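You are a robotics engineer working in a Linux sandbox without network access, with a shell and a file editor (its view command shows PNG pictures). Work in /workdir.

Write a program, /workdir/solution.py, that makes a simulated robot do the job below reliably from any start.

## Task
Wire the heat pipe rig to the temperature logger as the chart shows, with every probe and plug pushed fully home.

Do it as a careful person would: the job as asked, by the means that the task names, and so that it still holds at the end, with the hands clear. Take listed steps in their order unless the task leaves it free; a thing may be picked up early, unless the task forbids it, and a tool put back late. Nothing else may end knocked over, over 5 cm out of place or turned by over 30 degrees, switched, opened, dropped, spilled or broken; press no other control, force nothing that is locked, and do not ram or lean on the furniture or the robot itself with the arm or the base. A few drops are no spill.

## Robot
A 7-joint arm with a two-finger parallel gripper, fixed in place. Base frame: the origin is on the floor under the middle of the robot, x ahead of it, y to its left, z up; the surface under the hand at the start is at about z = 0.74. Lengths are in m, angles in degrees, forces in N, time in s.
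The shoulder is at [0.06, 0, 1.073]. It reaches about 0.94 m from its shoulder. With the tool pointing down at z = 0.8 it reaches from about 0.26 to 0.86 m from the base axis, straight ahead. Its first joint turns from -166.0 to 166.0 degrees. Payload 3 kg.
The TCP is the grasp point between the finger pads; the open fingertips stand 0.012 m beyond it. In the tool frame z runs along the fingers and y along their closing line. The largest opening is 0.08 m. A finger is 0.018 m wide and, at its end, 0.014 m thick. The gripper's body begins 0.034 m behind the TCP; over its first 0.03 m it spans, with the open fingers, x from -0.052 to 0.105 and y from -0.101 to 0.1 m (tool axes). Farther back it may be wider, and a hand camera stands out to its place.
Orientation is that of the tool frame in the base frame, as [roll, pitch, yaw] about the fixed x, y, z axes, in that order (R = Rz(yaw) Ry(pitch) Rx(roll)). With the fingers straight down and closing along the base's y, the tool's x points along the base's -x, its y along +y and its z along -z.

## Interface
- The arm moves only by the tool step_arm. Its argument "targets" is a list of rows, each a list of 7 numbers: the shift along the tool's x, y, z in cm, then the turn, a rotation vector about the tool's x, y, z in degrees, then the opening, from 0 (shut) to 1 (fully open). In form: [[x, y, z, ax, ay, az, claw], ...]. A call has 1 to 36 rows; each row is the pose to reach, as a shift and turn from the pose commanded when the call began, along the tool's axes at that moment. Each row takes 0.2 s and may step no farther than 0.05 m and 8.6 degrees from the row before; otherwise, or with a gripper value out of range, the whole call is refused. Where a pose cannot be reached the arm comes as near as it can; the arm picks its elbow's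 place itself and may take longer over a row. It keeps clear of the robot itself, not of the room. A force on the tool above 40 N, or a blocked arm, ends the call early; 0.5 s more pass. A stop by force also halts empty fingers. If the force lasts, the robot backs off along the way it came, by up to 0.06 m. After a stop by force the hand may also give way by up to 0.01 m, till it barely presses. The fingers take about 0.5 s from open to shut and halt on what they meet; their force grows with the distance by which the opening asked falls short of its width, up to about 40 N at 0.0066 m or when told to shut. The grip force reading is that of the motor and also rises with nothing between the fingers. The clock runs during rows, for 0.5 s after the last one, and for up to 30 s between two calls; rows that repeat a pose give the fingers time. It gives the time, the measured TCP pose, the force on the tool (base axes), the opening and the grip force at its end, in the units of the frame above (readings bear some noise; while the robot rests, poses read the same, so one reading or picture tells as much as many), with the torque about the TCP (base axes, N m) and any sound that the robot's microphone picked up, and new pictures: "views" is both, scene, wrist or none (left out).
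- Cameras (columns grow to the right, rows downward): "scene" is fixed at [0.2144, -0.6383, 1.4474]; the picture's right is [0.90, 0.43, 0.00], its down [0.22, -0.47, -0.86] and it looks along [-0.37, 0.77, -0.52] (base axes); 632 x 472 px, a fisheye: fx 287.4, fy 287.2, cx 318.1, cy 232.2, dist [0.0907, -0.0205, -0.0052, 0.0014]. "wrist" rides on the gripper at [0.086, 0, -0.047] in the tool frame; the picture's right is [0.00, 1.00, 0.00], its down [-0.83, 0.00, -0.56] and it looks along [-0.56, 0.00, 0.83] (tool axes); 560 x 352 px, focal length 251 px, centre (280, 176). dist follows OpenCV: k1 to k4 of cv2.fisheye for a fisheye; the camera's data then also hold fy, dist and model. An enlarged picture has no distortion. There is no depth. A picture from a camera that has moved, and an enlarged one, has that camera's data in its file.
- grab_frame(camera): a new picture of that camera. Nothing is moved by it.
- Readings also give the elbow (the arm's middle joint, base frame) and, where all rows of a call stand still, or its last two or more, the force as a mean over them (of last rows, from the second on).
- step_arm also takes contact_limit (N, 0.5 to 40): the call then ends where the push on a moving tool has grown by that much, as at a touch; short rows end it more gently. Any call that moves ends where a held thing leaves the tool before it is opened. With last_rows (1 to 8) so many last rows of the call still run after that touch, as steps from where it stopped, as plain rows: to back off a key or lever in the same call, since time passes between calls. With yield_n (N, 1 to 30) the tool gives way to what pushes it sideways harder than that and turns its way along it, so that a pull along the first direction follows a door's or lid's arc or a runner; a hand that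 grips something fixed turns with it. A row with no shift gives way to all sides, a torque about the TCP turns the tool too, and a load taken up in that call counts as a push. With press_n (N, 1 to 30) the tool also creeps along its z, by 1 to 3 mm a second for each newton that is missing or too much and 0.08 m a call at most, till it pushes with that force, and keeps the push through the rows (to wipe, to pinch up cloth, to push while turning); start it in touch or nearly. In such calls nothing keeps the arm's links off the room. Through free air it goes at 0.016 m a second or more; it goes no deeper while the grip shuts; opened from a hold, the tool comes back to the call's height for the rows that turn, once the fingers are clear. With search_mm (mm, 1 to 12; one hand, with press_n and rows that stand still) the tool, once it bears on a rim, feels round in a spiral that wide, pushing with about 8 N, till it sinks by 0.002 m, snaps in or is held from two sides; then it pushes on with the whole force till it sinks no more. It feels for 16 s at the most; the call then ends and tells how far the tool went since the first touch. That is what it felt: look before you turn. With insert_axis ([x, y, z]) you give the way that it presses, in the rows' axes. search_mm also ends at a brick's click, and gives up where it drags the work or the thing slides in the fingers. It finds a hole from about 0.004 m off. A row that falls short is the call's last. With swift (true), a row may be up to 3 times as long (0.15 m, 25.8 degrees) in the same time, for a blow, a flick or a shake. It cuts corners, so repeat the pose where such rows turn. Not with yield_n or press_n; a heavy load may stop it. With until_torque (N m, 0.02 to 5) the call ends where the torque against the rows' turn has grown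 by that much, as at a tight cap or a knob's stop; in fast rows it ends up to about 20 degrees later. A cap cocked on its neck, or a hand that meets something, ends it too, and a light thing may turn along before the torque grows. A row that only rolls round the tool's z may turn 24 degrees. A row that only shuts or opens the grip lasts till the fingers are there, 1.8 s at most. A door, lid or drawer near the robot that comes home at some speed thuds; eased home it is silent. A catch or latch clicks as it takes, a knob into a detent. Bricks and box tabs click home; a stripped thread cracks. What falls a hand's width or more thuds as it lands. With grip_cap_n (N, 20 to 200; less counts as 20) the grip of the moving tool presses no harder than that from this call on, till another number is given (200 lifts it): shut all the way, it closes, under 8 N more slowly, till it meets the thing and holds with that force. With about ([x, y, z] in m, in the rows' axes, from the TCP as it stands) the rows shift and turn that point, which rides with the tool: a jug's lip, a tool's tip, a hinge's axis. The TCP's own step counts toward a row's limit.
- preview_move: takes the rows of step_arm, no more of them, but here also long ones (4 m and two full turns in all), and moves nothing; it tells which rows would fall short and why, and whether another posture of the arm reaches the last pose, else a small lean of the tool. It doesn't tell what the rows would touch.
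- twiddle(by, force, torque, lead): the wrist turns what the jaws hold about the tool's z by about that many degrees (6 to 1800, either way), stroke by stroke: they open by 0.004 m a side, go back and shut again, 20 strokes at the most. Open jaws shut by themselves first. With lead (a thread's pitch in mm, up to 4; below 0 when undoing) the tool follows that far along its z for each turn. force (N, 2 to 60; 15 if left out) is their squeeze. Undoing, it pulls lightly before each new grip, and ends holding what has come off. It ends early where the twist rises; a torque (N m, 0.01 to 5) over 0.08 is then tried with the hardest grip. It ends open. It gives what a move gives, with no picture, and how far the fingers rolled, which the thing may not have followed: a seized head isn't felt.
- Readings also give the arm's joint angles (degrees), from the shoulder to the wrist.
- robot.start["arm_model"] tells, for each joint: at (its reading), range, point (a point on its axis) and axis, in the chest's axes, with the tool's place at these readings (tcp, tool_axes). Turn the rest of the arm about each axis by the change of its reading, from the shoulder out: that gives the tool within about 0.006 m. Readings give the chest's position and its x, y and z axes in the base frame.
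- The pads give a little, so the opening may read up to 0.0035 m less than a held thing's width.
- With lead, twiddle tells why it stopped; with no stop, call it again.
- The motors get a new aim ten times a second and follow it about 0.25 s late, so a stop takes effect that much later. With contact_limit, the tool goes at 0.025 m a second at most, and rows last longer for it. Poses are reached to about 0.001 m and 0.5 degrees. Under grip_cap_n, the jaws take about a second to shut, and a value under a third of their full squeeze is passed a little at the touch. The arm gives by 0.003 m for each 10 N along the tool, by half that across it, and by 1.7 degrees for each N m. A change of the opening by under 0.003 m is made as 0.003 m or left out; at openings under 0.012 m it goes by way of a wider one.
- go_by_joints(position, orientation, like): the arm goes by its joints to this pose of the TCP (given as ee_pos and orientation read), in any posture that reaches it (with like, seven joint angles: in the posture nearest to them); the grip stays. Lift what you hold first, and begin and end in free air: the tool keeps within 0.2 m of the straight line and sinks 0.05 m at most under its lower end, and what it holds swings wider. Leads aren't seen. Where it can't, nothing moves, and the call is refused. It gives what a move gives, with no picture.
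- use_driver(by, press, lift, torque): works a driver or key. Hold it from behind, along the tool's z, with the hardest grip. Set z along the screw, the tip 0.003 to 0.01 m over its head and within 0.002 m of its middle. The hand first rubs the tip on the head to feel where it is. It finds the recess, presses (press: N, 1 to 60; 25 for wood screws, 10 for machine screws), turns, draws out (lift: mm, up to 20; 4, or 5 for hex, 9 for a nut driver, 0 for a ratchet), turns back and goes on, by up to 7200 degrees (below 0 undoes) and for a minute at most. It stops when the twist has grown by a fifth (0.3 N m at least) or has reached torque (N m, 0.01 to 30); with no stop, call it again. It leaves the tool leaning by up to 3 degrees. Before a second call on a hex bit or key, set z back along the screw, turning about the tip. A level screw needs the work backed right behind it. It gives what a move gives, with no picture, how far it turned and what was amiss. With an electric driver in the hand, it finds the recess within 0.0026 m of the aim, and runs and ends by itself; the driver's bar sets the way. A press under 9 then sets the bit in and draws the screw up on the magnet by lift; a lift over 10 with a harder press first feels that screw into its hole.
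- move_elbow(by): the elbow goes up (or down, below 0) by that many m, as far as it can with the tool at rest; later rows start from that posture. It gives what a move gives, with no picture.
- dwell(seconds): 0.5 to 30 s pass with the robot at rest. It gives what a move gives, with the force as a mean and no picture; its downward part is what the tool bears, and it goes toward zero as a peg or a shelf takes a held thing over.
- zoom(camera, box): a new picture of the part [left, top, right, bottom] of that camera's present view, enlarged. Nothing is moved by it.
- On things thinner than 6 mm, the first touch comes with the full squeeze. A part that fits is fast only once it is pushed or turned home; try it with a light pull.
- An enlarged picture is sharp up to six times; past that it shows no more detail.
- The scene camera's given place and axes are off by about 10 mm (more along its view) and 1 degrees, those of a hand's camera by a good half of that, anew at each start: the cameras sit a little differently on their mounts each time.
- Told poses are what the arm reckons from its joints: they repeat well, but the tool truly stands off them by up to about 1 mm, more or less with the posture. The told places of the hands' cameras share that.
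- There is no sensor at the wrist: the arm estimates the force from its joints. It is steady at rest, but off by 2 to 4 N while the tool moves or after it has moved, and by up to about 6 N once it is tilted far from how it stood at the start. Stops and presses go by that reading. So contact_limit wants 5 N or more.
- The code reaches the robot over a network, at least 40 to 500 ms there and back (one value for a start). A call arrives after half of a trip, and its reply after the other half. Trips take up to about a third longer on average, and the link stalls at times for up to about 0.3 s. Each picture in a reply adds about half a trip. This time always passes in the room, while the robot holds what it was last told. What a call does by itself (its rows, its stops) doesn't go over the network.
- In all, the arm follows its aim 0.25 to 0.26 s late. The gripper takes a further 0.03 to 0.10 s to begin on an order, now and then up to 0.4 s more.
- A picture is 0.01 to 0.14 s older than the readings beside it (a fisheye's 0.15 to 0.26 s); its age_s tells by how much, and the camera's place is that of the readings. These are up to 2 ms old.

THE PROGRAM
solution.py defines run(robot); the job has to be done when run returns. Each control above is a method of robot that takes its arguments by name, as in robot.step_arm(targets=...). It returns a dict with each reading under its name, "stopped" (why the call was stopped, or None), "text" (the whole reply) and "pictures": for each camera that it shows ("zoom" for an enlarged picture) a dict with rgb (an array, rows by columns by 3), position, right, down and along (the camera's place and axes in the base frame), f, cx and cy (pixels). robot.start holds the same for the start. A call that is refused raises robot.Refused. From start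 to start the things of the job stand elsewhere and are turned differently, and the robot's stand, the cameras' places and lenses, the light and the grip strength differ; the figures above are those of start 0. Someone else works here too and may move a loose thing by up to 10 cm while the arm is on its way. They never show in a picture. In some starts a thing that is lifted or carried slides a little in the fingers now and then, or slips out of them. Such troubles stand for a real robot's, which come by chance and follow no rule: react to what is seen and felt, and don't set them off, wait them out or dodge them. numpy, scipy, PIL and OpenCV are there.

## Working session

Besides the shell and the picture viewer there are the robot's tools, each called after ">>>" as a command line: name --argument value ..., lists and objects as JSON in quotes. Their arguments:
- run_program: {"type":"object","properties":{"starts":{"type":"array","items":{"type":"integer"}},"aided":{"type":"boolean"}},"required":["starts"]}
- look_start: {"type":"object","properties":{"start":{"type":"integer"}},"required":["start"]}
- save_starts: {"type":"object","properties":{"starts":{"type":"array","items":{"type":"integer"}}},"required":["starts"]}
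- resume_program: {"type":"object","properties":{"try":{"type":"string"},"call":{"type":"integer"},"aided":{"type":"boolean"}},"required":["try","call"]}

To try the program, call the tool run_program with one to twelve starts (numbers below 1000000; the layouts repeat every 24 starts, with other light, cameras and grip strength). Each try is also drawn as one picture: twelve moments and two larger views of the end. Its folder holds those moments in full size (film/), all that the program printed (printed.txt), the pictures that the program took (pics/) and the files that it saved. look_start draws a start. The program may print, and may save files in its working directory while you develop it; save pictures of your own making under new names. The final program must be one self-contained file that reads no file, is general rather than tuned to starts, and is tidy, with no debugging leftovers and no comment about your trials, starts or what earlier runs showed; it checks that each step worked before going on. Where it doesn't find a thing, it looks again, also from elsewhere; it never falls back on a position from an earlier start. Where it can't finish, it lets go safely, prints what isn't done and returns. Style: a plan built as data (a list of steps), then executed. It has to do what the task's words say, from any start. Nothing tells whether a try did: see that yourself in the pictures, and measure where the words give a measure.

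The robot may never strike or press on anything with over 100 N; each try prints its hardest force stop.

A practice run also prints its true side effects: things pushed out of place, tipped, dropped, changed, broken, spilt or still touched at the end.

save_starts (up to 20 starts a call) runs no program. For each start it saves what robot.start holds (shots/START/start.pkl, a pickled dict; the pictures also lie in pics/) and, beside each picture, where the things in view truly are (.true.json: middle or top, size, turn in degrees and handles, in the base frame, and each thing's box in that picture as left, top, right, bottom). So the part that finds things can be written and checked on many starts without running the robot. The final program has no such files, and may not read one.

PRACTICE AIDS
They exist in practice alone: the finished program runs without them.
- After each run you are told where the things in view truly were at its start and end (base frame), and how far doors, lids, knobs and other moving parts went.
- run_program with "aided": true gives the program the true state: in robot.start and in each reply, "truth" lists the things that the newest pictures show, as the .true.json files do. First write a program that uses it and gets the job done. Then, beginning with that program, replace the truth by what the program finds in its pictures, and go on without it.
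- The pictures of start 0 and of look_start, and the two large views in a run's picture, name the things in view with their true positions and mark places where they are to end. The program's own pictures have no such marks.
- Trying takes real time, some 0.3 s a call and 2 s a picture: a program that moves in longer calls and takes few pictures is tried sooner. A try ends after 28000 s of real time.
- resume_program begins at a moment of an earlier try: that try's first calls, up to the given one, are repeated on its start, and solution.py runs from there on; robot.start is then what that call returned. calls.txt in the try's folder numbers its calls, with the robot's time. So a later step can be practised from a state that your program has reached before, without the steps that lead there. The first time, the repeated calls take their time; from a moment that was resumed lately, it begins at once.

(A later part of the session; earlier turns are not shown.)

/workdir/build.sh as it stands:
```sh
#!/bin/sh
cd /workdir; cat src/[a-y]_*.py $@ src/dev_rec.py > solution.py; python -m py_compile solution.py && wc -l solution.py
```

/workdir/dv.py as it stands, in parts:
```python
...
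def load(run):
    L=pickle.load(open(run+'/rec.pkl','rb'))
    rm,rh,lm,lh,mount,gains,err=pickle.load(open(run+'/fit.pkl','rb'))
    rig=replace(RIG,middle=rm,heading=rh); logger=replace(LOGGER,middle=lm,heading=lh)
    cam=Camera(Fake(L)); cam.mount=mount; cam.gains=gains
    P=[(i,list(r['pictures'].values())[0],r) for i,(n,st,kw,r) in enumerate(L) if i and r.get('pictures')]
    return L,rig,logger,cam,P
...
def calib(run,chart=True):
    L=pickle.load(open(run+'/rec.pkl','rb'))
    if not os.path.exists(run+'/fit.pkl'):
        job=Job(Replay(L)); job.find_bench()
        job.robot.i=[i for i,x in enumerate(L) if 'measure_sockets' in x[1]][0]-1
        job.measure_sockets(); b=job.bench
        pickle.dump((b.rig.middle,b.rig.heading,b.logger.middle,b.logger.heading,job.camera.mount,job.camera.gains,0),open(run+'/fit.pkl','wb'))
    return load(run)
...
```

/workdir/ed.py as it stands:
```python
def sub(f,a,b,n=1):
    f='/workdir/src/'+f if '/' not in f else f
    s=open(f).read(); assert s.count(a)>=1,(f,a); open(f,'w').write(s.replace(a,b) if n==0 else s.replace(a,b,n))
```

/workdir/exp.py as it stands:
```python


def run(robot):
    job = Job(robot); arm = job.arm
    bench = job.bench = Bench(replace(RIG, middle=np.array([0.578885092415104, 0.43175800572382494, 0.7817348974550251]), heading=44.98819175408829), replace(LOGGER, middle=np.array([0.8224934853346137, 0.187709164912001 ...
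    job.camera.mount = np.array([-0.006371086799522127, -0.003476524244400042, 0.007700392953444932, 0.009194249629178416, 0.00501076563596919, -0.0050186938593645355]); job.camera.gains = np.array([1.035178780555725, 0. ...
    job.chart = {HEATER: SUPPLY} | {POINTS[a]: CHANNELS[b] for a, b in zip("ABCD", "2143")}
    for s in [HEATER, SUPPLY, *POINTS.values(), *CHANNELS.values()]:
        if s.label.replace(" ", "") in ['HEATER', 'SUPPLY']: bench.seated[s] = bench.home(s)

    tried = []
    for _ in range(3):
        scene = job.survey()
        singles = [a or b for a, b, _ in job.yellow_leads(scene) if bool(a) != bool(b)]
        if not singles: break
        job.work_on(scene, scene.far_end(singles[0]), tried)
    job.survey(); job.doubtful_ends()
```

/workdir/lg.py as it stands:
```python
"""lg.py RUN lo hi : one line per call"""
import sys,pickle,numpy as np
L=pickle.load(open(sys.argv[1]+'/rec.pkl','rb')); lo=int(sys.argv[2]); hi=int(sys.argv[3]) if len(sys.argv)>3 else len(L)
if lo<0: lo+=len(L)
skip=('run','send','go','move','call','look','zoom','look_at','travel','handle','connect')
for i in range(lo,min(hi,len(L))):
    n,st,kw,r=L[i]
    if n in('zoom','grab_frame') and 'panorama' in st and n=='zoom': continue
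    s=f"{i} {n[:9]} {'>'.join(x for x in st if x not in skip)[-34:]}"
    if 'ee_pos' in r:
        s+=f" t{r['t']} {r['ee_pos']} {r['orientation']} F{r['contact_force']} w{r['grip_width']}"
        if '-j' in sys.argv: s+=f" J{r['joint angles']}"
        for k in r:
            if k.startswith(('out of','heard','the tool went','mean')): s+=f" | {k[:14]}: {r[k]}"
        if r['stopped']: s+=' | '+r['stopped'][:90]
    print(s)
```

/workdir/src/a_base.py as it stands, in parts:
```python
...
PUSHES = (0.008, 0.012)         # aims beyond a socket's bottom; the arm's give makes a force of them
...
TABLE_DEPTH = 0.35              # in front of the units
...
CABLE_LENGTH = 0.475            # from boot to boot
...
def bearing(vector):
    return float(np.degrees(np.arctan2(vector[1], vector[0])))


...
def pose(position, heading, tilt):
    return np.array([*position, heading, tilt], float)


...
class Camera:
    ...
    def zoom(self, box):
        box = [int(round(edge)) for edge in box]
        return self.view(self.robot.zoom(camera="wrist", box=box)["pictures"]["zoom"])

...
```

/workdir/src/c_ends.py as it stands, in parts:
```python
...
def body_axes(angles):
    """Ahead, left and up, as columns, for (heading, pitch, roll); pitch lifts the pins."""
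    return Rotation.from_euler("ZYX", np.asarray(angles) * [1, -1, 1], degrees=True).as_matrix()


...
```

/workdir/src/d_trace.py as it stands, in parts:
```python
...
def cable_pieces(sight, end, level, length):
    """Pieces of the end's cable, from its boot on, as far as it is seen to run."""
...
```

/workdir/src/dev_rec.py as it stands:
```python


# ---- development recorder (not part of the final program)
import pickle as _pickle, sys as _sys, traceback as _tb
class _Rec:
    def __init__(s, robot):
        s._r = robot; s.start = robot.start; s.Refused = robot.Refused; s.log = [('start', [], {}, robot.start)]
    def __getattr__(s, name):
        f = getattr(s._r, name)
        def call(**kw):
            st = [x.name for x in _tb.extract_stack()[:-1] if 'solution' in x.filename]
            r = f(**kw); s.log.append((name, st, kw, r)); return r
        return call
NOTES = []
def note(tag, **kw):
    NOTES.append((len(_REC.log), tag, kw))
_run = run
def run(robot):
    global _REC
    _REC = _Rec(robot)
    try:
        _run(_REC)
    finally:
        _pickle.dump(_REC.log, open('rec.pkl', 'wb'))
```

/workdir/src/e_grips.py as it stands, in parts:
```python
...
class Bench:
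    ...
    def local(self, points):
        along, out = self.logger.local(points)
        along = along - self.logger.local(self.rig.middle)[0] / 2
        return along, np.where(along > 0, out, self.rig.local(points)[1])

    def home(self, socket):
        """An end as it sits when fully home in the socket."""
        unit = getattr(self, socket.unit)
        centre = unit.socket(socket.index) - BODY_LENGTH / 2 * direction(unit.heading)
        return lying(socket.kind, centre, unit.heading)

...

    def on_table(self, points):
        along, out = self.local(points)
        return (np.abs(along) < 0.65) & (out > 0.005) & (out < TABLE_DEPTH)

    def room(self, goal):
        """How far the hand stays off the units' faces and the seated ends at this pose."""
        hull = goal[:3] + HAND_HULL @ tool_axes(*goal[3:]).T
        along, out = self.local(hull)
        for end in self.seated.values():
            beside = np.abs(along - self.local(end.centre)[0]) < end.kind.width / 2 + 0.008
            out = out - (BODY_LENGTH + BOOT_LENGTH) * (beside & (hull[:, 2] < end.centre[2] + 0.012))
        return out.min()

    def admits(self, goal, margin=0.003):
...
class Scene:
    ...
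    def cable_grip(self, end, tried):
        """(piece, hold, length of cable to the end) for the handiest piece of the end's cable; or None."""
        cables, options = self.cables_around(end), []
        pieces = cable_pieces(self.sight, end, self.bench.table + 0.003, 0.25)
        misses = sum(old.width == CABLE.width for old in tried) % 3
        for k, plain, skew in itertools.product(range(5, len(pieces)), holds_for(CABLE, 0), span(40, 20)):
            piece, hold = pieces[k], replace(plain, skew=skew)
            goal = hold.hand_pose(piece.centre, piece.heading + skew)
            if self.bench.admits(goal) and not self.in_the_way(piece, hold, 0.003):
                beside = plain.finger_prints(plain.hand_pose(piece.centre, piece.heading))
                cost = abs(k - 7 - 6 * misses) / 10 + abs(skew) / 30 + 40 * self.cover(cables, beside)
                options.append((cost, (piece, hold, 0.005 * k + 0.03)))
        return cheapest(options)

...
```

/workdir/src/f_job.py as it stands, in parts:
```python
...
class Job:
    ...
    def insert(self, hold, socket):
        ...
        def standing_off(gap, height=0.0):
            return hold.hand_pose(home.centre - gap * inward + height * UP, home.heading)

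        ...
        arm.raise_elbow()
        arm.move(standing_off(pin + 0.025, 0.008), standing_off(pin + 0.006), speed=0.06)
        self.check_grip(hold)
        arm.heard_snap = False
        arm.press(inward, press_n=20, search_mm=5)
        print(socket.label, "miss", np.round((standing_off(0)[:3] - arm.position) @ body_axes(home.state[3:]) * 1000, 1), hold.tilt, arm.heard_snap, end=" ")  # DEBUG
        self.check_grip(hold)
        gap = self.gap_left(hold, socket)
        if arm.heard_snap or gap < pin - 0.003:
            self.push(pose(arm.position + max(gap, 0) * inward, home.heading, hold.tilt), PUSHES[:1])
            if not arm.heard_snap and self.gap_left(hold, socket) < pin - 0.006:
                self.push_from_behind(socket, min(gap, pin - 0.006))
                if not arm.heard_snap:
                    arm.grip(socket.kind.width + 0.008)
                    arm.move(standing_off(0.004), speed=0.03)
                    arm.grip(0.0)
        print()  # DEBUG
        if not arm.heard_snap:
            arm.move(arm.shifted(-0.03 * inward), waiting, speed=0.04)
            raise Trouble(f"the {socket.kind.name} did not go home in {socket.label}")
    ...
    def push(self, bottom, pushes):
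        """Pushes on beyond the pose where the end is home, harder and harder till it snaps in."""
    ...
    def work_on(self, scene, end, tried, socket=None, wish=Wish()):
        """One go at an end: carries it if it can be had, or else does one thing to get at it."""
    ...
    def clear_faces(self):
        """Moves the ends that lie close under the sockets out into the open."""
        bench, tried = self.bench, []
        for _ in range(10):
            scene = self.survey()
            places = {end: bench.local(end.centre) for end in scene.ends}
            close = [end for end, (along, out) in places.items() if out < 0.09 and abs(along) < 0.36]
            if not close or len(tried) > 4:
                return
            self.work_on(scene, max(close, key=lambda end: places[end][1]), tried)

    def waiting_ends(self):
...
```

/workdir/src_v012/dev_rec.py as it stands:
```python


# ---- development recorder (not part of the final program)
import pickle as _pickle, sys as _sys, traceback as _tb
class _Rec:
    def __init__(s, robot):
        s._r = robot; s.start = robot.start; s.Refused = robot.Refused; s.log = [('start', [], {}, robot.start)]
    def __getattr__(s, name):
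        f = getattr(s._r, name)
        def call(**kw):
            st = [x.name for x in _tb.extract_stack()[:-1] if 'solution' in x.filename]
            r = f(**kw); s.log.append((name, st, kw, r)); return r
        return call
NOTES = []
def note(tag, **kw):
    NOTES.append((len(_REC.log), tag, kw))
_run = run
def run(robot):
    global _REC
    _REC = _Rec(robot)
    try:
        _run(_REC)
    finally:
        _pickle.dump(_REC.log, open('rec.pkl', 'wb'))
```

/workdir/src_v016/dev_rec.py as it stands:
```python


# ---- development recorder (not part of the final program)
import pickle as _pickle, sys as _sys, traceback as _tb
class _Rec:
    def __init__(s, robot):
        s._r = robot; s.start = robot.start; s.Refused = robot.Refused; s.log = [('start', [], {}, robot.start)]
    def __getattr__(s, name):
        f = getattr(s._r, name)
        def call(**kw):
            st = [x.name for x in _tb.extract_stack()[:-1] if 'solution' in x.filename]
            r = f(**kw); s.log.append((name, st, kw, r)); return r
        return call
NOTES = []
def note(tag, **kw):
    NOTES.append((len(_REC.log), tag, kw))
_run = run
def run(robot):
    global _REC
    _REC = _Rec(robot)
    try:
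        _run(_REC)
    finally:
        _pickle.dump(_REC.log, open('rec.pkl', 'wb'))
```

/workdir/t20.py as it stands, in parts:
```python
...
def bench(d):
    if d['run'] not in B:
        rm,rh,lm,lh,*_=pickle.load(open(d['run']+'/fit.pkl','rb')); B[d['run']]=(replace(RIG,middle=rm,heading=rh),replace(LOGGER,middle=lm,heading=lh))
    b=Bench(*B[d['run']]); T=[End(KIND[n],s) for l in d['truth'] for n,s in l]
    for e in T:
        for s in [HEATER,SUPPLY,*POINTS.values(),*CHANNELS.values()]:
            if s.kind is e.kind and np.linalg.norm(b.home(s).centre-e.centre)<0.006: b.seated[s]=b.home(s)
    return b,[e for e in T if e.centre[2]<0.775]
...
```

```bash
cd /workdir && python lg.py runs/019_start25 98 125 | cut -c1-260; echo; python lg.py runs/019_start25 324 350 | cut -c1-260
```

```text
98 step_arm ork_on>carry>pick_up>close_on>step t139.4 [0.6517, 0.0804, 0.7808] [-179.8, 23.1, 125.1] F[-1.7, -0.2, 1.4] w0.0291
99 step_arm ork_on>carry>pick_up>close_on>step t142.0 [0.6514, 0.0803, 0.7588] [-179.8, 23.1, 125.1] F[-0.5, -0.6, 2.3] w0.0291
100 step_arm n>carry>pick_up>close_on>grip>step t143.4 [0.6514, 0.0803, 0.7588] [-179.8, 23.1, 125.1] F[-0.4, -0.5, 2.5] w0.0155 | mean force: [-0.46, -0.54, 2.4]
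101 step_arm work_on>carry>pick_up>step t145.0 [0.6509, 0.0801, 0.8241] [-179.8, 23.1, 125.1] F[-0.2, 2.1, -1.0] w0.0155
102 step_arm work_on>carry>insert>step t148.4 [0.6887, 0.1236, 0.8242] [179.9, 23.1, -135.1] F[-0.3, 1.0, 1.9] w0.0155
103 move_elbo work_on>carry>insert>raise_elbow t149.9 [0.6884, 0.1239, 0.8239] [-179.9, 22.8, -134.9] F[1.3, 1.4, 1.4] w0.0155 | out of reach, : row 1
104 step_arm work_on>carry>insert>step t151.9 [0.7265, 0.162, 0.7925] [-179.9, 22.9, -134.9] F[1.0, 1.2, 2.4] w0.0155
105 step_arm work_on>carry>insert>press>step t169.7 [0.7365, 0.1708, 0.7955] [-178.3, 21.8, -133.1] F[-5.6, -1.4, -9.8] w0.0155 | mean force: [-4.91, -4.12, 1.48] | the tool went : [0.0025, 0.0023, 0.0026]
106 step_arm work_on>carry>insert>push>step t171.9 [0.7388, 0.1727, 0.7981] [179.8, 22.6, -134.9] F[-25.2, -15.4, 0.7] w0.0151
107 step_arm work_on>carry>insert>push>step t172.9 [0.7387, 0.1728, 0.7981] [-180.0, 23.0, -134.7] F[-6.7, -3.1, -8.9] w0.0151
108 step_arm >insert>push_from_behind>grip>step t175.1 [0.7388, 0.1728, 0.7981] [-180.0, 23.1, -134.7] F[-1.0, 0.7, 1.7] w0.0241 | mean force: [-1.1, 0.73, 1.59]
109 step_arm carry>insert>push_from_behind>step t177.1 [0.72, 0.1543, 0.7918] [-179.6, 23.4, -134.5] F[0.8, 1.3, 1.5] w0.0241
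110 step_arm >insert>push_from_behind>grip>step t178.3 [0.7197, 0.1549, 0.7917] [-179.9, 23.8, -134.6] F[1.7, 4.0, 0.7] w0.015 | mean force: [1.61, 3.66, 0.68]
111 step_arm >insert>push_from_behind>push>step t180.7 [0.7229, 0.1542, 0.7858] [179.8, 23.0, -135.8] F[-17.2, -13.2, 7.6] w0.0153
112 step_arm >insert>push_from_behind>push>step t182.1 [0.7258, 0.1598, 0.7853] [179.9, 23.0, -135.4] F[-15.4, -10.2, 5.4] w0.0155
113 step_arm >insert>push_from_behind>push>step t183.1 [0.7258, 0.1598, 0.7853] [-180.0, 23.3, -135.3] F[-0.4, 0.3, 2.6] w0.0155
114 step_arm carry>insert>push_from_behind>step t184.3 [0.7167, 0.1517, 0.7857] [-179.9, 23.5, -135.3] F[0.2, 1.4, 1.3] w0.0155
115 step_arm work_on>carry>insert>grip>step t185.5 [0.7168, 0.1517, 0.7857] [-179.9, 23.5, -135.3] F[0.3, 1.4, 1.4] w0.0245 | mean force: [0.27, 1.36, 1.31]
116 step_arm work_on>carry>insert>step t187.3 [0.7354, 0.1695, 0.7932] [-179.9, 23.4, -135.3] F[-0.2, 1.4, 1.0] w0.0245
117 step_arm work_on>carry>insert>grip>step t188.7 [0.7354, 0.1704, 0.7934] [-179.9, 23.4, -135.3] F[-0.4, 1.2, 0.8] w0.0 | mean force: [-0.34, 1.23, 0.87]
118 step_arm work_on>carry>insert>step t191.5 [0.6885, 0.1234, 0.8238] [-179.9, 23.5, -135.3] F[0.8, 0.9, 1.0] w0.0
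119 step_arm work_on>put_aside>let_go>grip>step t192.7 [0.6885, 0.1235, 0.8238] [-179.9, 23.5, -135.2] F[0.8, 0.9, 0.9] w0.01 | mean force: [0.82, 0.87, 0.94]
120 step_arm work_on>put_aside>let_go>step t194.1 [0.6879, 0.123, 0.8837] [-179.9, 23.4, -135.3] F[0.3, 1.7, 1.9] w0.01
121 step_arm survey>step t196.9 [0.5557, 0.1214, 1.2021] [-179.9, -15.7, -135.2] F[-0.7, -0.4, 1.6] w0.0799 | mean force: [-1.57, -0.61, 1.65]
122 go_by_joi survey>straighten>unwind t198.6 [0.5557, 0.1213, 1.202] [-179.9, -15.7, -135.2] F[-0.7, -0.5, 1.5] w0.0799
123 grab_fram survey>panorama

324 step_arm ork_on>carry>pick_up>close_on>step t527.0 [0.3128, 0.3373, 0.775] [-179.8, 5.2, -51.8] F[-1.3, -1.4, 1.6] w0.0294
325 step_arm ork_on>carry>pick_up>close_on>step t529.6 [0.3132, 0.3375, 0.7532] [-179.8, 5.2, -51.8] F[-1.0, 0.5, 1.3] w0.0294
326 step_arm n>carry>pick_up>close_on>grip>step t531.0 [0.3132, 0.3374, 0.7531] [-179.8, 5.2, -51.8] F[-1.1, 0.4, 1.3] w0.0155 | mean force: [-1.09, 0.45, 1.28]
327 step_arm work_on>carry>pick_up>step t532.6 [0.3131, 0.3366, 0.8243] [-179.8, 5.2, -51.8] F[-0.4, 0.8, 1.2] w0.0155
328 step_arm work_on>carry>insert>step t536.0 [0.5965, 0.2217, 0.8229] [179.7, 5.1, -134.8] F[-1.2, 0.5, 0.1] w0.0155
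329 step_arm work_on>carry>insert>step t538.0 [0.6316, 0.2574, 0.7861] [179.7, 5.1, -134.7] F[-1.2, -0.3, 1.9] w0.0155
330 step_arm work_on>carry>insert>press>step t547.3 [0.6397, 0.266, 0.786] [179.9, 3.4, -137.0] F[-0.9, -1.5, 0.1] w0.0155 | mean force: [-5.26, -6.25, 0.9] | the tool went : [0.0022, 0.0037, 0.0019] | stopped in row 10: it sank and bears again, or is held fro
331 step_arm work_on>carry>insert>push>step t550.2 [0.648, 0.2729, 0.785] [179.8, 4.5, -134.9] F[-13.6, -14.0, 5.0] w0.0155
332 step_arm work_on>carry>insert>push>step t551.2 [0.648, 0.2729, 0.7849] [179.9, 4.8, -134.9] F[-0.7, -1.9, 1.0] w0.0155
333 step_arm >insert>push_from_behind>grip>step t552.6 [0.648, 0.2729, 0.7849] [179.9, 4.8, -134.8] F[-1.2, -1.0, 0.2] w0.0245 | mean force: [-1.1, -1.15, 0.36]
334 step_arm carry>insert>push_from_behind>step t554.8 [0.6211, 0.2461, 0.7893] [-180.0, 4.9, -134.8] F[-0.8, 0.5, 0.6] w0.0245
335 step_arm >insert>push_from_behind>grip>step t556.2 [0.6211, 0.2462, 0.7893] [-180.0, 4.9, -134.8] F[-0.8, 0.6, 0.5] w0.0088 | mean force: [-0.78, 0.55, 0.58]
336 step_arm >insert>push_from_behind>push>step t559.7 [0.6279, 0.2532, 0.7883] [179.7, 3.9, -135.0] F[-22.9, -17.8, 8.2] w0.0088
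337 step_arm >insert>push_from_behind>push>step t561.1 [0.628, 0.2532, 0.7883] [179.6, 3.6, -135.0] F[-30.5, -24.3, 11.3] w0.0088
338 step_arm >insert>push_from_behind>push>step t562.1 [0.6275, 0.2529, 0.7882] [180.0, 4.8, -134.8] F[-2.2, -2.4, 1.8] w0.009
339 step_arm carry>insert>push_from_behind>step t563.3 [0.6212, 0.2468, 0.7887] [180.0, 4.9, -134.8] F[-1.0, -0.4, 0.4] w0.0088
340 step_arm work_on>carry>insert>grip>step t564.7 [0.621, 0.2464, 0.7885] [180.0, 4.9, -134.8] F[-1.8, -0.2, 0.8] w0.024 | mean force: [-1.59, -0.23, 0.64]
341 step_arm work_on>carry>insert>step t566.7 [0.6435, 0.2689, 0.7867] [180.0, 4.9, -134.8] F[-0.3, -0.2, 1.1] w0.024
342 step_arm work_on>carry>insert>grip>step t568.0 [0.6436, 0.2686, 0.7868] [180.0, 4.9, -134.9] F[-0.3, -1.3, 1.1] w0.0155 | mean force: [-0.34, -0.93, 1.13]
343 step_arm work_on>carry>insert>step t571.0 [0.5964, 0.2225, 0.8235] [180.0, 4.9, -134.8] F[-0.4, 0.7, 1.4] w0.0155
344 step_arm work_on>put_aside>step t573.2 [0.5436, 0.1691, 0.7687] [180.0, 4.9, -134.8] F[-1.4, 0.2, 1.8] w0.0155
345 step_arm work_on>put_aside>step t575.2 [0.5442, 0.1699, 0.7563] [179.9, 4.9, -134.8] F[0.3, 0.2, 2.8] w0.0155
346 step_arm work_on>put_aside>let_go>grip>step t576.6 [0.5441, 0.1699, 0.7564] [179.9, 4.9, -134.8] F[0.1, 0.3, 2.5] w0.0245 | mean force: [0.24, 0.24, 2.59]
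347 step_arm work_on>put_aside>let_go>step t578.0 [0.5434, 0.1693, 0.816] [179.9, 4.9, -134.8] F[-0.8, 0.7, 0.1] w0.0245
348 step_arm survey>step t581.0 [0.5572, 0.1223, 1.203] [180.0, -15.9, -135.1] F[0.3, -1.0, 1.7] w0.0801 | mean force: [-0.96, -0.99, 1.81]
349 grab_fram survey>panorama
```

```bash
cd /workdir && sed -n '100,108p' runs/019_start25/calls.txt | cut -c1-150; cat mkexp.py; cat slides.py | head -30
```

```text
100 143.4 s step_arm
101 145.0 s step_arm
102 148.4 s step_arm
103 149.9 s move_elbow
104 151.9 s step_arm
105 169.7 s step_arm
106 171.9 s step_arm
107 172.9 s step_arm
108 175.1 s step_arm
"""mkexp.py RUN 'seated labels' 'code' -> exp.py, builds"""
import sys,pickle,os,textwrap
rm,rh,lm,lh,mount,gains,_=pickle.load(open('runs/'+sys.argv[1]+'/fit.pkl','rb'))
open('exp.py','w').write(f'''

def run(robot):
    job = Job(robot); arm = job.arm
    bench = job.bench = Bench(replace(RIG, middle=np.array({rm.tolist()}), heading={float(rh)}), replace(LOGGER, middle=np.array({lm.tolist()}), heading={float(lh)}))
    job.camera.mount = np.array({mount.tolist()}); job.camera.gains = np.array({gains.tolist()}, np.float32)
    job.chart = {{HEATER: SUPPLY}} | {{POINTS[a]: CHANNELS[b] for a, b in zip("ABCD", "2143")}}
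    for s in [HEATER, SUPPLY, *POINTS.values(), *CHANNELS.values()]:
        if s.label.replace(" ", "") in {sys.argv[2].split()!r}: bench.seated[s] = bench.home(s)
'''+textwrap.indent(sys.argv[3],'    ')+'\n')
os.system('./build.sh exp.py')
"""per carry: change of the held end's pose relative to the tool; and ends that jump between two calls"""
from dv import *
def ends(r): return [t for t in r.get('truth',[]) if t['name'] in KIND]
for run in sys.argv[1:]:
    L=pickle.load(open(run+'/rec.pkl','rb')); out=[]; last=None; prev=None
    for i,(n,st,kw,r) in enumerate(L):
        if 'ee_pos' not in r: continue
        p=np.array(r['ee_pos']); A=Rotation.from_euler('xyz',r['orientation'],degrees=True).as_matrix(); T=ends(r)
        held=None
        if T and r['grasp_force']>15 and r['grip_width']>0.005:
            t=min(T,key=lambda t:np.linalg.norm(np.array(t['centre'])-p))
            if np.linalg.norm(np.array(t['centre'])-p)<0.04:
                held=((np.array(t['centre'])-p)@A*1000, t.get('tilt',0)+r['orientation'][1])
        if held and last and 'press' not in st and (np.linalg.norm(held[0]-last[0])>2.2 or abs(held[1]-last[1])>6):
            out.append(f"{i}:{st[-3][:7]}{np.round(held[0]-last[0]).astype(int).tolist()}{held[1]-last[1]:+.0f}")
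        if last and not held and r['grasp_force']>15 and r['grip_width']<0.005: out.append(f'{i}:LOST')
        last=held
        if prev and r['grasp_force']<15 and prev[1]<15:
            for t in T:
                same=[u for u in prev[0] if u['name']==t['name']]
                if len(same)==len([u for u in T if u['name']==t['name']]) and same:
                    d=min(np.linalg.norm(np.array(u['centre'])-t['centre']) for u in same)
                    if d>0.015 and np.linalg.norm(np.array(t['centre'])-p)>0.06 and len(T)==10: out.append(f"{i}:JUMP {t['name']} {d:.3f}")
        prev=(T,r['grasp_force'])
    print(run[-12:],' '.join(out))
```

```bash
cd /workdir && cat > exp.py <<'EOF'


def run(robot):
    def show(tag, r):
        p = np.array(r["ee_pos"]); A = Rotation.from_euler("xyz", r["orientation"], degrees=True).as_matrix(); h = bearing(A[:, 1]) - 90
        T = [t for t in r.get("truth", []) if "plug" in t["name"] or "probe" in t["name"]]
        t = min(T, key=lambda t: np.linalg.norm(np.array(t["centre"]) - p))
        print(tag, p, r["orientation"], np.round((np.array(t["centre"]) - p) @ body_axes([h, 0, 0]) * 1000, 1), {k: v for k, v in t.items() if k not in ("box", "boxes")})
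    r = robot.step_arm(targets=[[0, 0, 0, 0, 0, 0, 0]], views="both")
    show("now", r)
    z = robot.zoom(camera="wrist", box=[187, 117, 373, 234])
    z2 = robot.zoom(camera="wrist", box=[187, 20, 373, 137])
EOF
./build.sh exp.py
```

```text
1687 solution.py
```

>>> resume_program --try "019_start25" --call 104 --aided true

```text
start 25: the program ran to its end; ended at 153 s after 3 calls; force stops 0; side effects: wire lead0 b is still touched; picture: runs/020_start25/film.png
truly, at the start (base frame, m): heater lead middle [0.57, 0.28, 0.743]; red plug middle [0.396, 0.473, 0.748], turned 42.0 degrees; red plug middle [0.743, 0.087, 0.748], turned -138.0 degrees; thermocouple lead middle [0.661, 0.107, 0.743]; steel probe middle [0.467, 0.284, 0.748], turned 48.0 degrees; yellow plug middle [0.854, -0.069, 0.748], turned -132.0 degrees; thermocouple lead middle [0.571, 0.148, 0.743]; steel probe middle [0.402, 0.349, 0.748], turned 40.0 degrees; yellow plug middle [0.739, -0.052, 0.748], turned -140.0 degrees; thermocouple lead middle [0.564, 0.076, 0.743]; steel probe middle [0.397, 0.278, 0.748], turned 40.0 degrees; yellow plug middle [0.739, -0.119, 0.748], turned -137.0 degrees; thermocouple lead middle [0.474, 0.136, 0.743]; steel probe middle [0.311, 0.341, 0.748], turned 39.0 degrees; yellow plug middle [0.637, -0.069, 0.748], turned -141.0 degrees
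truly, at the end (base frame, m): heater lead middle [0.535, 0.234, 0.758]; red plug middle [0.491, 0.428, 0.782], turned -45.0 degrees; red plug middle [0.73, 0.165, 0.782], turned -45.0 degrees; thermocouple lead middle [0.661, 0.108, 0.743]; steel probe middle [0.467, 0.284, 0.748], turned 48.0 degrees; yellow plug middle [0.854, -0.069, 0.748], turned -132.0 degrees; thermocouple lead middle [0.571, 0.148, 0.743]; steel probe middle [0.402, 0.349, 0.748], turned 40.0 degrees; yellow plug middle [0.739, -0.052, 0.748], turned -140.0 degrees; thermocouple lead middle [0.564, 0.076, 0.743]; steel probe middle [0.397, 0.278, 0.748], turned 40.0 degrees; yellow plug middle [0.739, -0.119, 0.748], turned -137.0 degrees; thermocouple lead middle [0.474, 0.136, 0.743]; steel probe middle [0.311, 0.341, 0.748], turned 39.0 degrees; yellow plug middle [0.637, -0.069, 0.748], turned -141.0 degrees; wiring chart middle [0.876, 0.385, 0.918], turned -46.0 degrees
now [0.7264 0.1618 0.7926] [-179.9, 22.9, -134.9] [  4.8  -0.3 -10.6] {'name': 'red plug', 'centre': [0.73, 0.165, 0.782], 'size': [0.016, 0.016, 0.05], 'yaw': -45.0, 'tilt': 90, 'foot_top_z': [0.774, 0.79]}
```

>>> resume_program --try "019_start25" --call 105 --aided true

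```text
start 25: the program ran to its end; ended at 171 s after 3 calls; force stops 0; side effects: wire lead0 b is still touched; picture: runs/021_start25/film.png
truly, at the start (base frame, m): heater lead middle [0.57, 0.28, 0.743]; red plug middle [0.396, 0.473, 0.748], turned 42.0 degrees; red plug middle [0.743, 0.087, 0.748], turned -138.0 degrees; thermocouple lead middle [0.661, 0.107, 0.743]; steel probe middle [0.467, 0.284, 0.748], turned 48.0 degrees; yellow plug middle [0.854, -0.069, 0.748], turned -132.0 degrees; thermocouple lead middle [0.571, 0.148, 0.743]; steel probe middle [0.402, 0.349, 0.748], turned 40.0 degrees; yellow plug middle [0.739, -0.052, 0.748], turned -140.0 degrees; thermocouple lead middle [0.564, 0.076, 0.743]; steel probe middle [0.397, 0.278, 0.748], turned 40.0 degrees; yellow plug middle [0.739, -0.119, 0.748], turned -137.0 degrees; thermocouple lead middle [0.474, 0.136, 0.743]; steel probe middle [0.311, 0.341, 0.748], turned 39.0 degrees; yellow plug middle [0.637, -0.069, 0.748], turned -141.0 degrees
truly, at the end (base frame, m): heater lead middle [0.541, 0.239, 0.761]; red plug middle [0.491, 0.428, 0.782], turned -45.0 degrees; red plug middle [0.739, 0.173, 0.784], turned -44.0 degrees; thermocouple lead middle [0.661, 0.108, 0.743]; steel probe middle [0.468, 0.285, 0.748], turned 47.0 degrees; yellow plug middle [0.854, -0.069, 0.748], turned -132.0 degrees; thermocouple lead middle [0.571, 0.148, 0.743]; steel probe middle [0.402, 0.349, 0.748], turned 40.0 degrees; yellow plug middle [0.739, -0.052, 0.748], turned -140.0 degrees; thermocouple lead middle [0.564, 0.076, 0.743]; steel probe middle [0.397, 0.278, 0.748], turned 40.0 degrees; yellow plug middle [0.739, -0.119, 0.748], turned -137.0 degrees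; thermocouple lead middle [0.474, 0.136, 0.743]; steel probe middle [0.311, 0.341, 0.748], turned 39.0 degrees; yellow plug middle [0.637, -0.069, 0.748], turned -141.0 degrees; wiring chart middle [0.876, 0.385, 0.918], turned -46.0 degrees
now [0.7364 0.1708 0.7957] [-178.3, 21.8, -133.1] [  3.4  -0.4 -11.7] {'name': 'red plug', 'centre': [0.739, 0.173, 0.784], 'size': [0.016, 0.016, 0.05], 'yaw': -44.0, 'tilt': 85, 'foot_top_z': [0.774, 0.795]}
```

>>> resume_program --try "019_start25" --call 330 --aided true

```text
start 25: the program ran to its end; ended at 546 s after 3 calls; force stops 1, the hardest at 40 N; side effects: wire lead4 a is still touched; picture: runs/022_start25/film.png
truly, at the start (base frame, m): heater lead middle [0.57, 0.28, 0.743]; red plug middle [0.396, 0.473, 0.748], turned 42.0 degrees; red plug middle [0.743, 0.087, 0.748], turned -138.0 degrees; thermocouple lead middle [0.661, 0.107, 0.743]; steel probe middle [0.467, 0.284, 0.748], turned 48.0 degrees; yellow plug middle [0.854, -0.069, 0.748], turned -132.0 degrees; thermocouple lead middle [0.571, 0.148, 0.743]; steel probe middle [0.402, 0.349, 0.748], turned 40.0 degrees; yellow plug middle [0.739, -0.052, 0.748], turned -140.0 degrees; thermocouple lead middle [0.564, 0.076, 0.743]; steel probe middle [0.397, 0.278, 0.748], turned 40.0 degrees; yellow plug middle [0.739, -0.119, 0.748], turned -137.0 degrees; thermocouple lead middle [0.474, 0.136, 0.743]; steel probe middle [0.311, 0.341, 0.748], turned 39.0 degrees; yellow plug middle [0.637, -0.069, 0.748], turned -141.0 degrees
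truly, at the end (base frame, m): heater lead middle [0.546, 0.236, 0.757]; red plug middle [0.491, 0.428, 0.782], turned -45.0 degrees; red plug middle [0.742, 0.177, 0.782], turned -45.0 degrees; thermocouple lead middle [0.617, 0.194, 0.756]; steel probe middle [0.532, 0.39, 0.782], turned -45.0 degrees; yellow plug middle [0.815, 0.107, 0.782], turned -45.0 degrees; thermocouple lead middle [0.594, 0.165, 0.756]; steel probe middle [0.571, 0.351, 0.782], turned -45.0 degrees; yellow plug middle [0.779, 0.143, 0.782], turned -45.0 degrees; thermocouple lead middle [0.684, 0.111, 0.764]; steel probe middle [0.61, 0.312, 0.782], turned -45.0 degrees; yellow plug middle [0.885, 0.037, 0.782], turned -45.0 degrees; thermocouple lead middle [0.539, 0.08, 0.751]; steel probe middle [0.648, 0.274, 0.782], turned -45.0 degrees; yellow plug middle [0.646, -0.078, 0.748], turned -106.0 degrees; wiring chart middle [0.876, 0.385, 0.918], turned -46.0 degrees
now [0.6473 0.2722 0.7868] [-179.8, 3.9, -135.1] [ 1.8  0.8 -4.8] {'name': 'steel probe', 'centre': [0.648, 0.274, 0.782], 'size': [0.016, 0.016, 0.054], 'yaw': -45.0, 'tilt': 89, 'foot_top_z': [0.774, 0.791]}
```

>>> resume_program --try "019_start25" --call 332 --aided true

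```text
start 25: the program ran to its end; ended at 550 s after 3 calls; force stops 0; side effects: wire lead4 a is still touched; picture: runs/023_start25/film.png
truly, at the start (base frame, m): heater lead middle [0.57, 0.28, 0.743]; red plug middle [0.396, 0.473, 0.748], turned 42.0 degrees; red plug middle [0.743, 0.087, 0.748], turned -138.0 degrees; thermocouple lead middle [0.661, 0.107, 0.743]; steel probe middle [0.467, 0.284, 0.748], turned 48.0 degrees; yellow plug middle [0.854, -0.069, 0.748], turned -132.0 degrees; thermocouple lead middle [0.571, 0.148, 0.743]; steel probe middle [0.402, 0.349, 0.748], turned 40.0 degrees; yellow plug middle [0.739, -0.052, 0.748], turned -140.0 degrees; thermocouple lead middle [0.564, 0.076, 0.743]; steel probe middle [0.397, 0.278, 0.748], turned 40.0 degrees; yellow plug middle [0.739, -0.119, 0.748], turned -137.0 degrees; thermocouple lead middle [0.474, 0.136, 0.743]; steel probe middle [0.311, 0.341, 0.748], turned 39.0 degrees; yellow plug middle [0.637, -0.069, 0.748], turned -141.0 degrees
truly, at the end (base frame, m): heater lead middle [0.546, 0.236, 0.757]; red plug middle [0.491, 0.428, 0.782], turned -45.0 degrees; red plug middle [0.742, 0.177, 0.782], turned -45.0 degrees; thermocouple lead middle [0.617, 0.194, 0.756]; steel probe middle [0.532, 0.39, 0.782], turned -45.0 degrees; yellow plug middle [0.815, 0.107, 0.782], turned -45.0 degrees; thermocouple lead middle [0.594, 0.165, 0.756]; steel probe middle [0.571, 0.351, 0.782], turned -45.0 degrees; yellow plug middle [0.779, 0.143, 0.782], turned -45.0 degrees; thermocouple lead middle [0.684, 0.111, 0.764]; steel probe middle [0.61, 0.312, 0.782], turned -45.0 degrees; yellow plug middle [0.885, 0.037, 0.782], turned -45.0 degrees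; thermocouple lead middle [0.539, 0.08, 0.751]; steel probe middle [0.649, 0.273, 0.782], turned -44.0 degrees; yellow plug middle [0.646, -0.078, 0.748], turned -106.0 degrees; wiring chart middle [0.876, 0.385, 0.918], turned -46.0 degrees
now [0.6505 0.2749 0.7854] [-179.7, 4.6, -133.9] [-2.4 -0.2 -3.4] {'name': 'steel probe', 'centre': [0.649, 0.273, 0.782], 'size': [0.016, 0.016, 0.054], 'yaw': -44.0, 'tilt': 90, 'foot_top_z': [0.774, 0.79]}
```

```bash
cd /workdir && cat > t21.py <<'EOF'
import pickle,glob,numpy as np,sys
for run in sys.argv[1:]:
    try: L=pickle.load(open(run+'/rec.pkl','rb'))
    except Exception: continue
    out=[]
    for i,(n,st,kw,r) in enumerate(L):
        if 'press' in st and 'insert' in st:
            prev=[j for j in range(i) if 'ee_pos' in L[j][3]][-1]; p=L[prev][3]
            k=[k for k in r if k.startswith('the tool went')]
            went=np.array(r[k[0]]) if k else None
            dt=r['t']-p['t']
            h=np.radians(p['orientation'][2]+180); a=np.array([np.cos(h),np.sin(h),0]); l=np.array([-a[1],a[0],0])
            d=(np.array(r['ee_pos'])-p['ee_pos'])*1000
            w='' if went is None else f"w{went@a*1000:.0f}"
            out.append(f"{dt:.0f}s {d@a:.0f},{d@l:.1f},{d[2]:.1f} {w}{'S' if r.get('heard') else '-'}{'' if r['stopped'] else '!'}")
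    print(run[5:],' | '.join(out))
EOF
python t21.py runs/019_* runs/015_* | cut -c1-330
```

```text
019_start25 9s 16,0.6,1.7 w7S | 18s 13,-0.9,3.0 w3-! | 10s 14,-1.3,1.1 w5- | 5s 19,-1.8,2.0 w14S | 4s 21,0.0,0.6 w10S | 4s 19,-1.0,0.3 w9S | 5s 20,-1.0,1.0 w10S | 5s 19,-1.1,-0.3 w7S | 5s 14,-1.9,0.5 w6- | 9s 12,0.3,-0.1 w4- | 5s 20,-1.1,0.3 w9S | 4s 20,-1.1,0.9 w9S
019_start29 4s 15,-0.1,0.6 w7S | 4s 17,-0.4,0.2 w7S | 7s 20,-0.1,0.5 w6S | 5s 14,0.3,1.4 w5- | 5s 18,-0.5,0.5 w9S | 6s 16,-0.3,1.2 w6- | 5s 18,-0.4,-0.2 w6S | 6s 15,-0.5,1.2 w6- | 5s 20,-1.7,0.0 w9S | 5s 19,-0.8,1.5 w8S
019_start30 5s 16,0.3,0.8 w7S | 5s 19,0.5,0.6 w6S | 5s 18,0.1,-0.1 w6S | 6s 19,-0.4,0.6 w8- | 5s 20,-0.3,0.3 w9S | 4s 19,-0.1,0.6 w7- | 6s 19,1.1,0.6 w6S | 4s 20,0.0,0.7 w9S | 11s 19,0.2,1.6 w6S | 4s 21,-0.0,1.0 w9S
019_start34 4s 17,0.7,0.3 w7S | 9s 17,0.8,1.6 w4- | 6s 16,-0.1,0.8 w6- | 4s 17,0.5,0.1 w6- | 4s 18,0.9,1.3 w13S | 6s 16,0.1,0.7 w6- | 5s 17,0.3,1.3 w9- | 9s 16,1.0,0.9 w6- | 10s 17,0.8,1.4 w6S | 4s 22,0.1,0.2 w9S
019_start36 11s 16,0.7,1.3 w7S | 10s 13,1.4,0.1 w5- | 5s 19,-0.3,-0.5 w6S | 6s 17,0.9,1.1 w6- | 5s 21,-0.6,0.8 w6S | 4s 17,1.7,-0.4 w8- | 5s 18,0.1,-0.4 w6S | 3s 16,0.9,0.4 w8-
019_start39 4s 15,1.4,1.1 w6S | 4s 18,0.7,0.6 w7S | 5s 19,0.7,0.3 w8S | 4s 22,0.4,0.2 w10S | 5s 19,0.2,0.0 w6S | 9s 18,2.0,1.1 w6- | 4s 19,0.5,0.6 w10S | 4s 22,0.5,0.7 w10S | 5s 17,0.9,0.4 w9S | 5s 21,0.7,1.3 w10S
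015_start13 5s 18,-1.0,0.6 w7S | 4s 16,-1.5,1.6 w7S | 5s 21,-0.5,0.6 w10S | 5s 20,-1.2,1.1 w7S | 5s 21,-0.8,0.7 w6S | 5s 21,-0.8,0.5 w9S | 5s 23,-1.3,1.4 w9S | 4s 15,-1.7,0.6 w5- | 4s 17,-1.1,0.2 w6- | 5s 21,-1.7,0.7 w9S
015_start16 11s 15,-0.9,1.5 w5- | 5s 16,-0.8,0.6 w7S | 5s 20,-0.5,0.7 w9S | 5s 19,-1.0,0.7 w10S | 5s 21,-0.5,0.7 w10S | 5s 20,-1.4,0.6 w10S | 6s 19,-0.7,0.3 w6S | 4s 17,-0.6,0.2 w10S | 9s 19,-0.9,1.0 w6S | 5s 20,-1.1,0.5 w10S
015_start17 5s 17,-0.6,1.5 w7S | 5s 21,0.7,0.8 w7S | 6s 20,-0.2,0.3 w6S | 4s 20,-1.4,-0.4 w9S | 5s 21,0.4,-0.1 w6S | 4s 21,-0.8,0.6 w9S | 4s 16,0.2,1.3 w9- | 4s 21,-1.0,0.8 w10S | 5s 19,-0.9,2.0 w8S | 3s 18,-0.2,0.5 w7-
015_start20 4s 16,0.6,1.1 w7S | 5s 18,-0.2,1.1 w8S | 4s 19,-0.1,0.6 w9S | 5s 21,-0.0,0.7 w9S | 5s 20,0.6,1.0 w6S | 4s 21,-0.2,-0.1 w10S | 5s 19,0.2,1.0 w7S | 4s 20,0.4,0.4 w9S | 4s 17,0.0,-0.6 w6S | 4s 21,-0.7,0.0 w9S
015_start21 7s 12,-0.8,1.7 w8- | 4s 14,-1.7,0.5 w7S | 5s 17,-0.5,0.4 w6- | 7s 16,-1.9,1.7 w7- | 4s 19,-1.9,0.3 w9S | 11s 17,-0.3,0.3 w6- | 4s 16,-0.4,0.6 w6- | 13s 15,0.5,4.8 w4- | 6s 19,-2.2,1.2 w6- | 19s 23,-5.1,2.5 w-0-! | 18s 3,-4.7,-2.7 w0-! | 16s 23,-0.5,7.0 w4-
015_start3 4s 17,0.2,0.8 w7S | 9s 15,1.4,1.7 w3- | 5s 20,-0.1,1.1 w6S | 4s 21,0.2,0.7 w10S | 4s 20,-0.7,1.4 w9S | 5s 17,-0.6,0.9 w5- | 4s 20,-0.9,1.0 w13S | 4s 22,-0.1,0.1 w10S | 4s 18,-0.3,0.7 w7- | 10s 21,0.0,0.7 w8S
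015_start4 5s 15,0.8,1.0 w7S | 6s 17,0.3,1.0 w5- | 5s 17,1.1,0.6 w6S | 4s 21,-0.7,0.4 w8S | 5s 20,0.8,0.6 w7S | 6s 18,0.7,0.6 w6- | 4s 15,0.7,0.8 w6- | 4s 21,0.5,0.3 w11S | 8s 20,0.7,0.5 w6S | 4s 22,-0.0,1.8 w12S
015_start7 4s 15,-0.3,0.5 w7S | 10s 15,0.6,0.8 w6- | 4s 15,-0.2,0.6 w6- | 6s 16,-0.5,0.7 w6- | 6s 19,-0.4,0.9 w6S | 4s 19,0.2,0.8 w10S | 6s 21,-1.1,1.2 w6S | 4s 17,0.1,1.2 w6- | 4s 14,0.4,1.9 w9- | 4s 20,-0.4,0.7 w10S
015_start8 11s 12,0.4,0.6 w5- | 5s 17,-0.8,0.8 w7S | 6s 14,0.6,0.3 w6- | 6s 17,0.4,0.4 w6- | 5s 19,0.5,1.5 w9S | 6s 18,1.0,1.2 w6- | 6s 19,-0.4,1.2 w6S | 7s 23,0.9,0.2 w15S | 6s 14,-0.6,0.9 w6- | 4s 17,-0.7,1.0 w6-
```

```bash
cd /workdir && ls shots | tr '\n' ' '; ls shots/0 shots/0/pics; python - <<'EOF'
import json
d=json.load(open('/workdir/shots/0/pics/000_scene.true.json'))
T=d if isinstance(d,list) else d.get('things',d)
for t in T: print(str(t)[:200])
EOF
cat src/b_units.py | head -70
```

```text
0 1 10 11 12 13 14 15 16 17 18 19 2 20 21 22 23 3 4 5 6 7 8 9 shots/0:
pics
start.pkl

shots/0/pics:
000_scene.json
000_scene.png
000_scene.true.json
000_wrist.json
000_wrist.png
000_wrist.true.json
{'name': 'heater lead', 'centre': [0.521, 0.337, 0.743], 'corners': [[0.378, 0.526, 0.748], [0.378, 0.526, 0.748], [0.665, 0.149, 0.748], [0.665, 0.149, 0.748]], 'top_z': 0.748, 'box': [466, 246, 551,
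{'name': 'red plug', 'centre': [0.364, 0.544, 0.748], 'size': [0.016, 0.016, 0.05], 'yaw': 37.0, 'tilt': 90, 'foot_top_z': [0.74, 0.756]}
{'name': 'red plug', 'centre': [0.679, 0.131, 0.748], 'size': [0.016, 0.016, 0.05], 'yaw': -143.0, 'tilt': 90, 'foot_top_z': [0.74, 0.756], 'box': [543, 321, 556, 335]}
{'name': 'thermocouple lead', 'centre': [0.65, 0.215, 0.743], 'corners': [[0.492, 0.391, 0.748], [0.492, 0.391, 0.748], [0.808, 0.038, 0.748], [0.808, 0.038, 0.748]], 'top_z': 0.748, 'box': [486, 264,
{'name': 'steel probe', 'centre': [0.475, 0.41, 0.748], 'size': [0.016, 0.016, 0.054], 'yaw': 43.0, 'tilt': 90, 'foot_top_z': [0.74, 0.756], 'box': [488, 263, 497, 272]}
{'name': 'yellow plug', 'centre': [0.824, 0.019, 0.748], 'size': [0.024, 0.016, 0.054], 'yaw': -138.0, 'tilt': 90, 'foot_top_z': [0.74, 0.756], 'box': [582, 350, 601, 372]}
{'name': 'thermocouple lead', 'centre': [0.486, 0.282, 0.743], 'corners': [[0.342, 0.47, 0.748], [0.342, 0.47, 0.748], [0.63, 0.094, 0.748], [0.63, 0.094, 0.748]], 'top_z': 0.748, 'box': [457, 250, 54
{'name': 'steel probe', 'centre': [0.327, 0.49, 0.748], 'size': [0.016, 0.016, 0.054], 'yaw': 37.0, 'tilt': 90, 'foot_top_z': [0.74, 0.756]}
{'name': 'yellow plug', 'centre': [0.645, 0.074, 0.748], 'size': [0.024, 0.016, 0.054], 'yaw': -143.0, 'tilt': 90, 'foot_top_z': [0.74, 0.756], 'box': [536, 330, 552, 347]}
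{'name': 'thermocouple lead', 'centre': [0.546, 0.12, 0.743], 'corners': [[0.731, -0.028, 0.748], [0.36, 0.267, 0.748], [0.36, 0.267, 0.748], [0.731, -0.028, 0.748]], 'top_z': 0.748, 'box': [454, 274,
{'name': 'steel probe', 'centre': [0.34, 0.283, 0.748], 'size': [0.016, 0.016, 0.054], 'yaw': 52.0, 'tilt': 90, 'foot_top_z': [0.74, 0.756], 'box': [454, 274, 465, 284]}
{'name': 'yellow plug', 'centre': [0.751, -0.043, 0.748], 'size': [0.024, 0.016, 0.054], 'yaw': -128.0, 'tilt': 90, 'foot_top_z': [0.74, 0.756], 'box': [566, 362, 587, 385]}
{'name': 'thermocouple lead', 'centre': [0.48, 0.064, 0.743], 'corners': [[0.655, -0.096, 0.748], [0.305, 0.224, 0.748], [0.305, 0.224, 0.748], [0.655, -0.096, 0.748]], 'top_z': 0.748, 'box': [439, 27
{'name': 'steel probe', 'centre': [0.287, 0.241, 0.748], 'size': [0.016, 0.016, 0.054], 'yaw': 48.0, 'tilt': 90, 'foot_top_z': [0.74, 0.756], 'box': [441, 278, 450, 287]}
{'name': 'yellow plug', 'centre': [0.673, -0.113, 0.748], 'size': [0.024, 0.016, 0.054], 'yaw': -132.0, 'tilt': 90, 'foot_top_z': [0.74, 0.756], 'box': [546, 377, 569, 402]}


# ---------------------------------------------------------------- the rig and the logger

@dataclass(frozen=True)
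class Unit:
    """The rig or the logger: a box with a row of five sockets in its upright front face."""
    name: str
    pitch: float
    holes: tuple                # their places along the face
    extent: tuple               # half width, depth, height
    middle: np.ndarray = None   # of the middle socket's mouth
    heading: float = 0.0        # the way a plug goes in

    def point(self, along, out=0.0, up=0.0):
        """From the middle socket: to the right along the face, out in front of it, and up."""
        along, out, up = (np.asarray(v, float)[..., None] for v in (along, out, up))
        return self.middle + along * direction(self.heading - 90) - out * direction(self.heading) + up * UP

    def local(self, points):
        offset = points - self.middle
        return offset @ direction(self.heading - 90), -offset @ direction(self.heading)

    def socket(self, index):
        return self.point((index - 2) * self.pitch)

    def hole_points(self):
        return self.point(self.holes)


LOGGER = Unit("logger", LOGGER_PITCH, (-2 * LOGGER_PITCH,) + tuple(
    i * LOGGER_PITCH + side * PIN_SPACING / 2 for i in range(-1, 3) for side in (-1, 1)), (0.13, 0.11, 0.1))
RIG = Unit("rig", RIG_PITCH, tuple(i * RIG_PITCH for i in range(-2, 3)), (0.14, 0.07, 0.072))


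def best_fit(score, start, stages):
    """Coarse-to-fine grid search; each stage lists the offsets to try for each parameter."""
    best, value = np.asarray(start, float), -np.inf
    for stage in stages:
        tried = best + grid(*stage)
        values = score(tried)
        best, value = tried[np.argmax(values)], float(values.max())
    return best, value


def placed(poses, model):
    """The model's (ahead, left, z) points set down at each (x, y, heading)."""
    ahead, left = direction(poses[:, 2])[:, None], direction(poses[:, 2] + 90)[:, None]
    origin = np.c_[poses[:, :2], np.zeros(len(poses))][:, None]
    return origin + model[:, :1] * ahead + model[:, 1:2] * left + model[:, 2:] * UP


def spot_logger(view):
    """The logger, known by one red and four yellow labels in a row on a dark face; or None."""
    height = NOMINAL_TABLE + LABEL_HEIGHT
    red, yellow = redness(view.rgb), yellowness(view.rgb)
    r, _, b = np.moveaxis(view.rgb, -1, 0)
    navy = ramp((b - r) / (b + 8), 0.05, 0.25).astype(np.float32)
    patch = grid([0.0], span(0.016, 0.004), height + span(0.004, 0.004))
    labels = [patch - [0, i * LOGGER_PITCH, 0] for i in range(5)]
    gaps = grid([0.0], -(np.arange(4) + 0.5) * LOGGER_PITCH, height + span(0.004, 0.004))
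    below = grid([0.0], -0.1 + span(0.11, 0.01), height - np.array([0.014, 0.03, 0.04]))

    def score(poses):
        def mean(image, model):
            return sample(image, view.project(placed(poses, model))).mean(1)
        parts = [mean(red, labels[0])] + [mean(yellow, label) for label in labels[1:]] + [mean(navy, below)]
        facing = np.sum((poses[:, :2] - view.position[:2]) * direction(poses[:, 2])[:, :2], 1) > 0.02
        return (np.prod(parts, 0) ** (1 / 6) - 0.5 * mean(yellow, gaps)) * facing
```

```bash
cd /workdir && python - <<'EOF'
from ed import sub
sub('e_grips.py','''    def on_table(self, points):
        along, out = self.local(points)
        return (np.abs(along) < 0.65) & (out > 0.005) & (out < TABLE_DEPTH)
''','''    def recess(self, points):
        """How far the free table runs on behind the line of the faces: a little, beside the units."""
        beside = [np.abs(unit.local(points)[0]) > unit.extent[0] + 0.035 for unit in (self.rig, self.logger)]
        return 0.035 * np.all(beside, 0)

    def on_table(self, points):
        along, out = self.local(points)
        return (np.abs(along) < 0.65) & (out + self.recess(points) > 0.005) & (out < TABLE_DEPTH)
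''')
sub('e_grips.py','''        return out.min()
''','''        return np.min(out + self.recess(hull))
''')
sub('e_grips.py','''pieces = cable_pieces(self.sight, end, self.bench.table + 0.003, 0.25)''','''pieces = cable_pieces(self.sight, end, self.bench.table + 0.003, CABLE_LENGTH - 0.06)''')
sub('f_job.py','''            places = {end: bench.local(end.centre) for end in scene.ends}
            close = [end for end, (along, out) in places.items() if out < 0.09 and abs(along) < 0.36]
            if not close or len(tried) > 4:
                return
            self.work_on(scene, max(close, key=lambda end: places[end][1]), tried)
''','''            close = {end: out for end in scene.ends if (out := bench.local(end.centre)[1]) < 0.09}
            if not close or len(tried) > 4:
                return
            self.work_on(scene, max(close, key=close.get), tried)
''')
sub('f_job.py','''        if arm.heard_snap or gap < pin - 0.003:
            self.push(pose(arm.position + max(gap, 0) * inward, home.heading, hold.tilt), PUSHES[:1])
''','''        if arm.heard_snap or gap < pin - 0.003:
            felt = pose(arm.position + max(gap, 0) * inward, home.heading, hold.tilt)
            self.push(felt if arm.reading["stopped"] else standing_off(0), PUSHES[:1])     # an unfinished search ends off line
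''')
EOF
python - <<'EOF'
import os
os.chdir('/workdir')
from dv import *
calib('runs/019_start25')
EOF
python mkexp.py 019_start25 'HEATER' '
socket=SUPPLY; hold=holds_for(RED_PLUG,23)[0]; home=bench.home(socket); arm.opening=0
def show(tag):
    r=arm.reading; p=arm.position
    T = [t for t in r.get("truth", []) if "plug" in t["name"] or "probe" in t["name"]]
    t = min(T, key=lambda t: np.linalg.norm(np.array(t["centre"]) - p))
    print(tag, p, r["orientation"], r["contact_force"], np.round((np.array(t["centre"]) - p) @ body_axes([home.heading, 0, 0]) * 1000, 1), t["centre"], t["yaw"], t["tilt"])
show("before"); print(hold.hand_pose(home.centre, home.heading))
job.push(hold.hand_pose(home.centre, home.heading), PUSHES[:1])
show("after")
job.let_go()
'
```

```text
1701 solution.py
```

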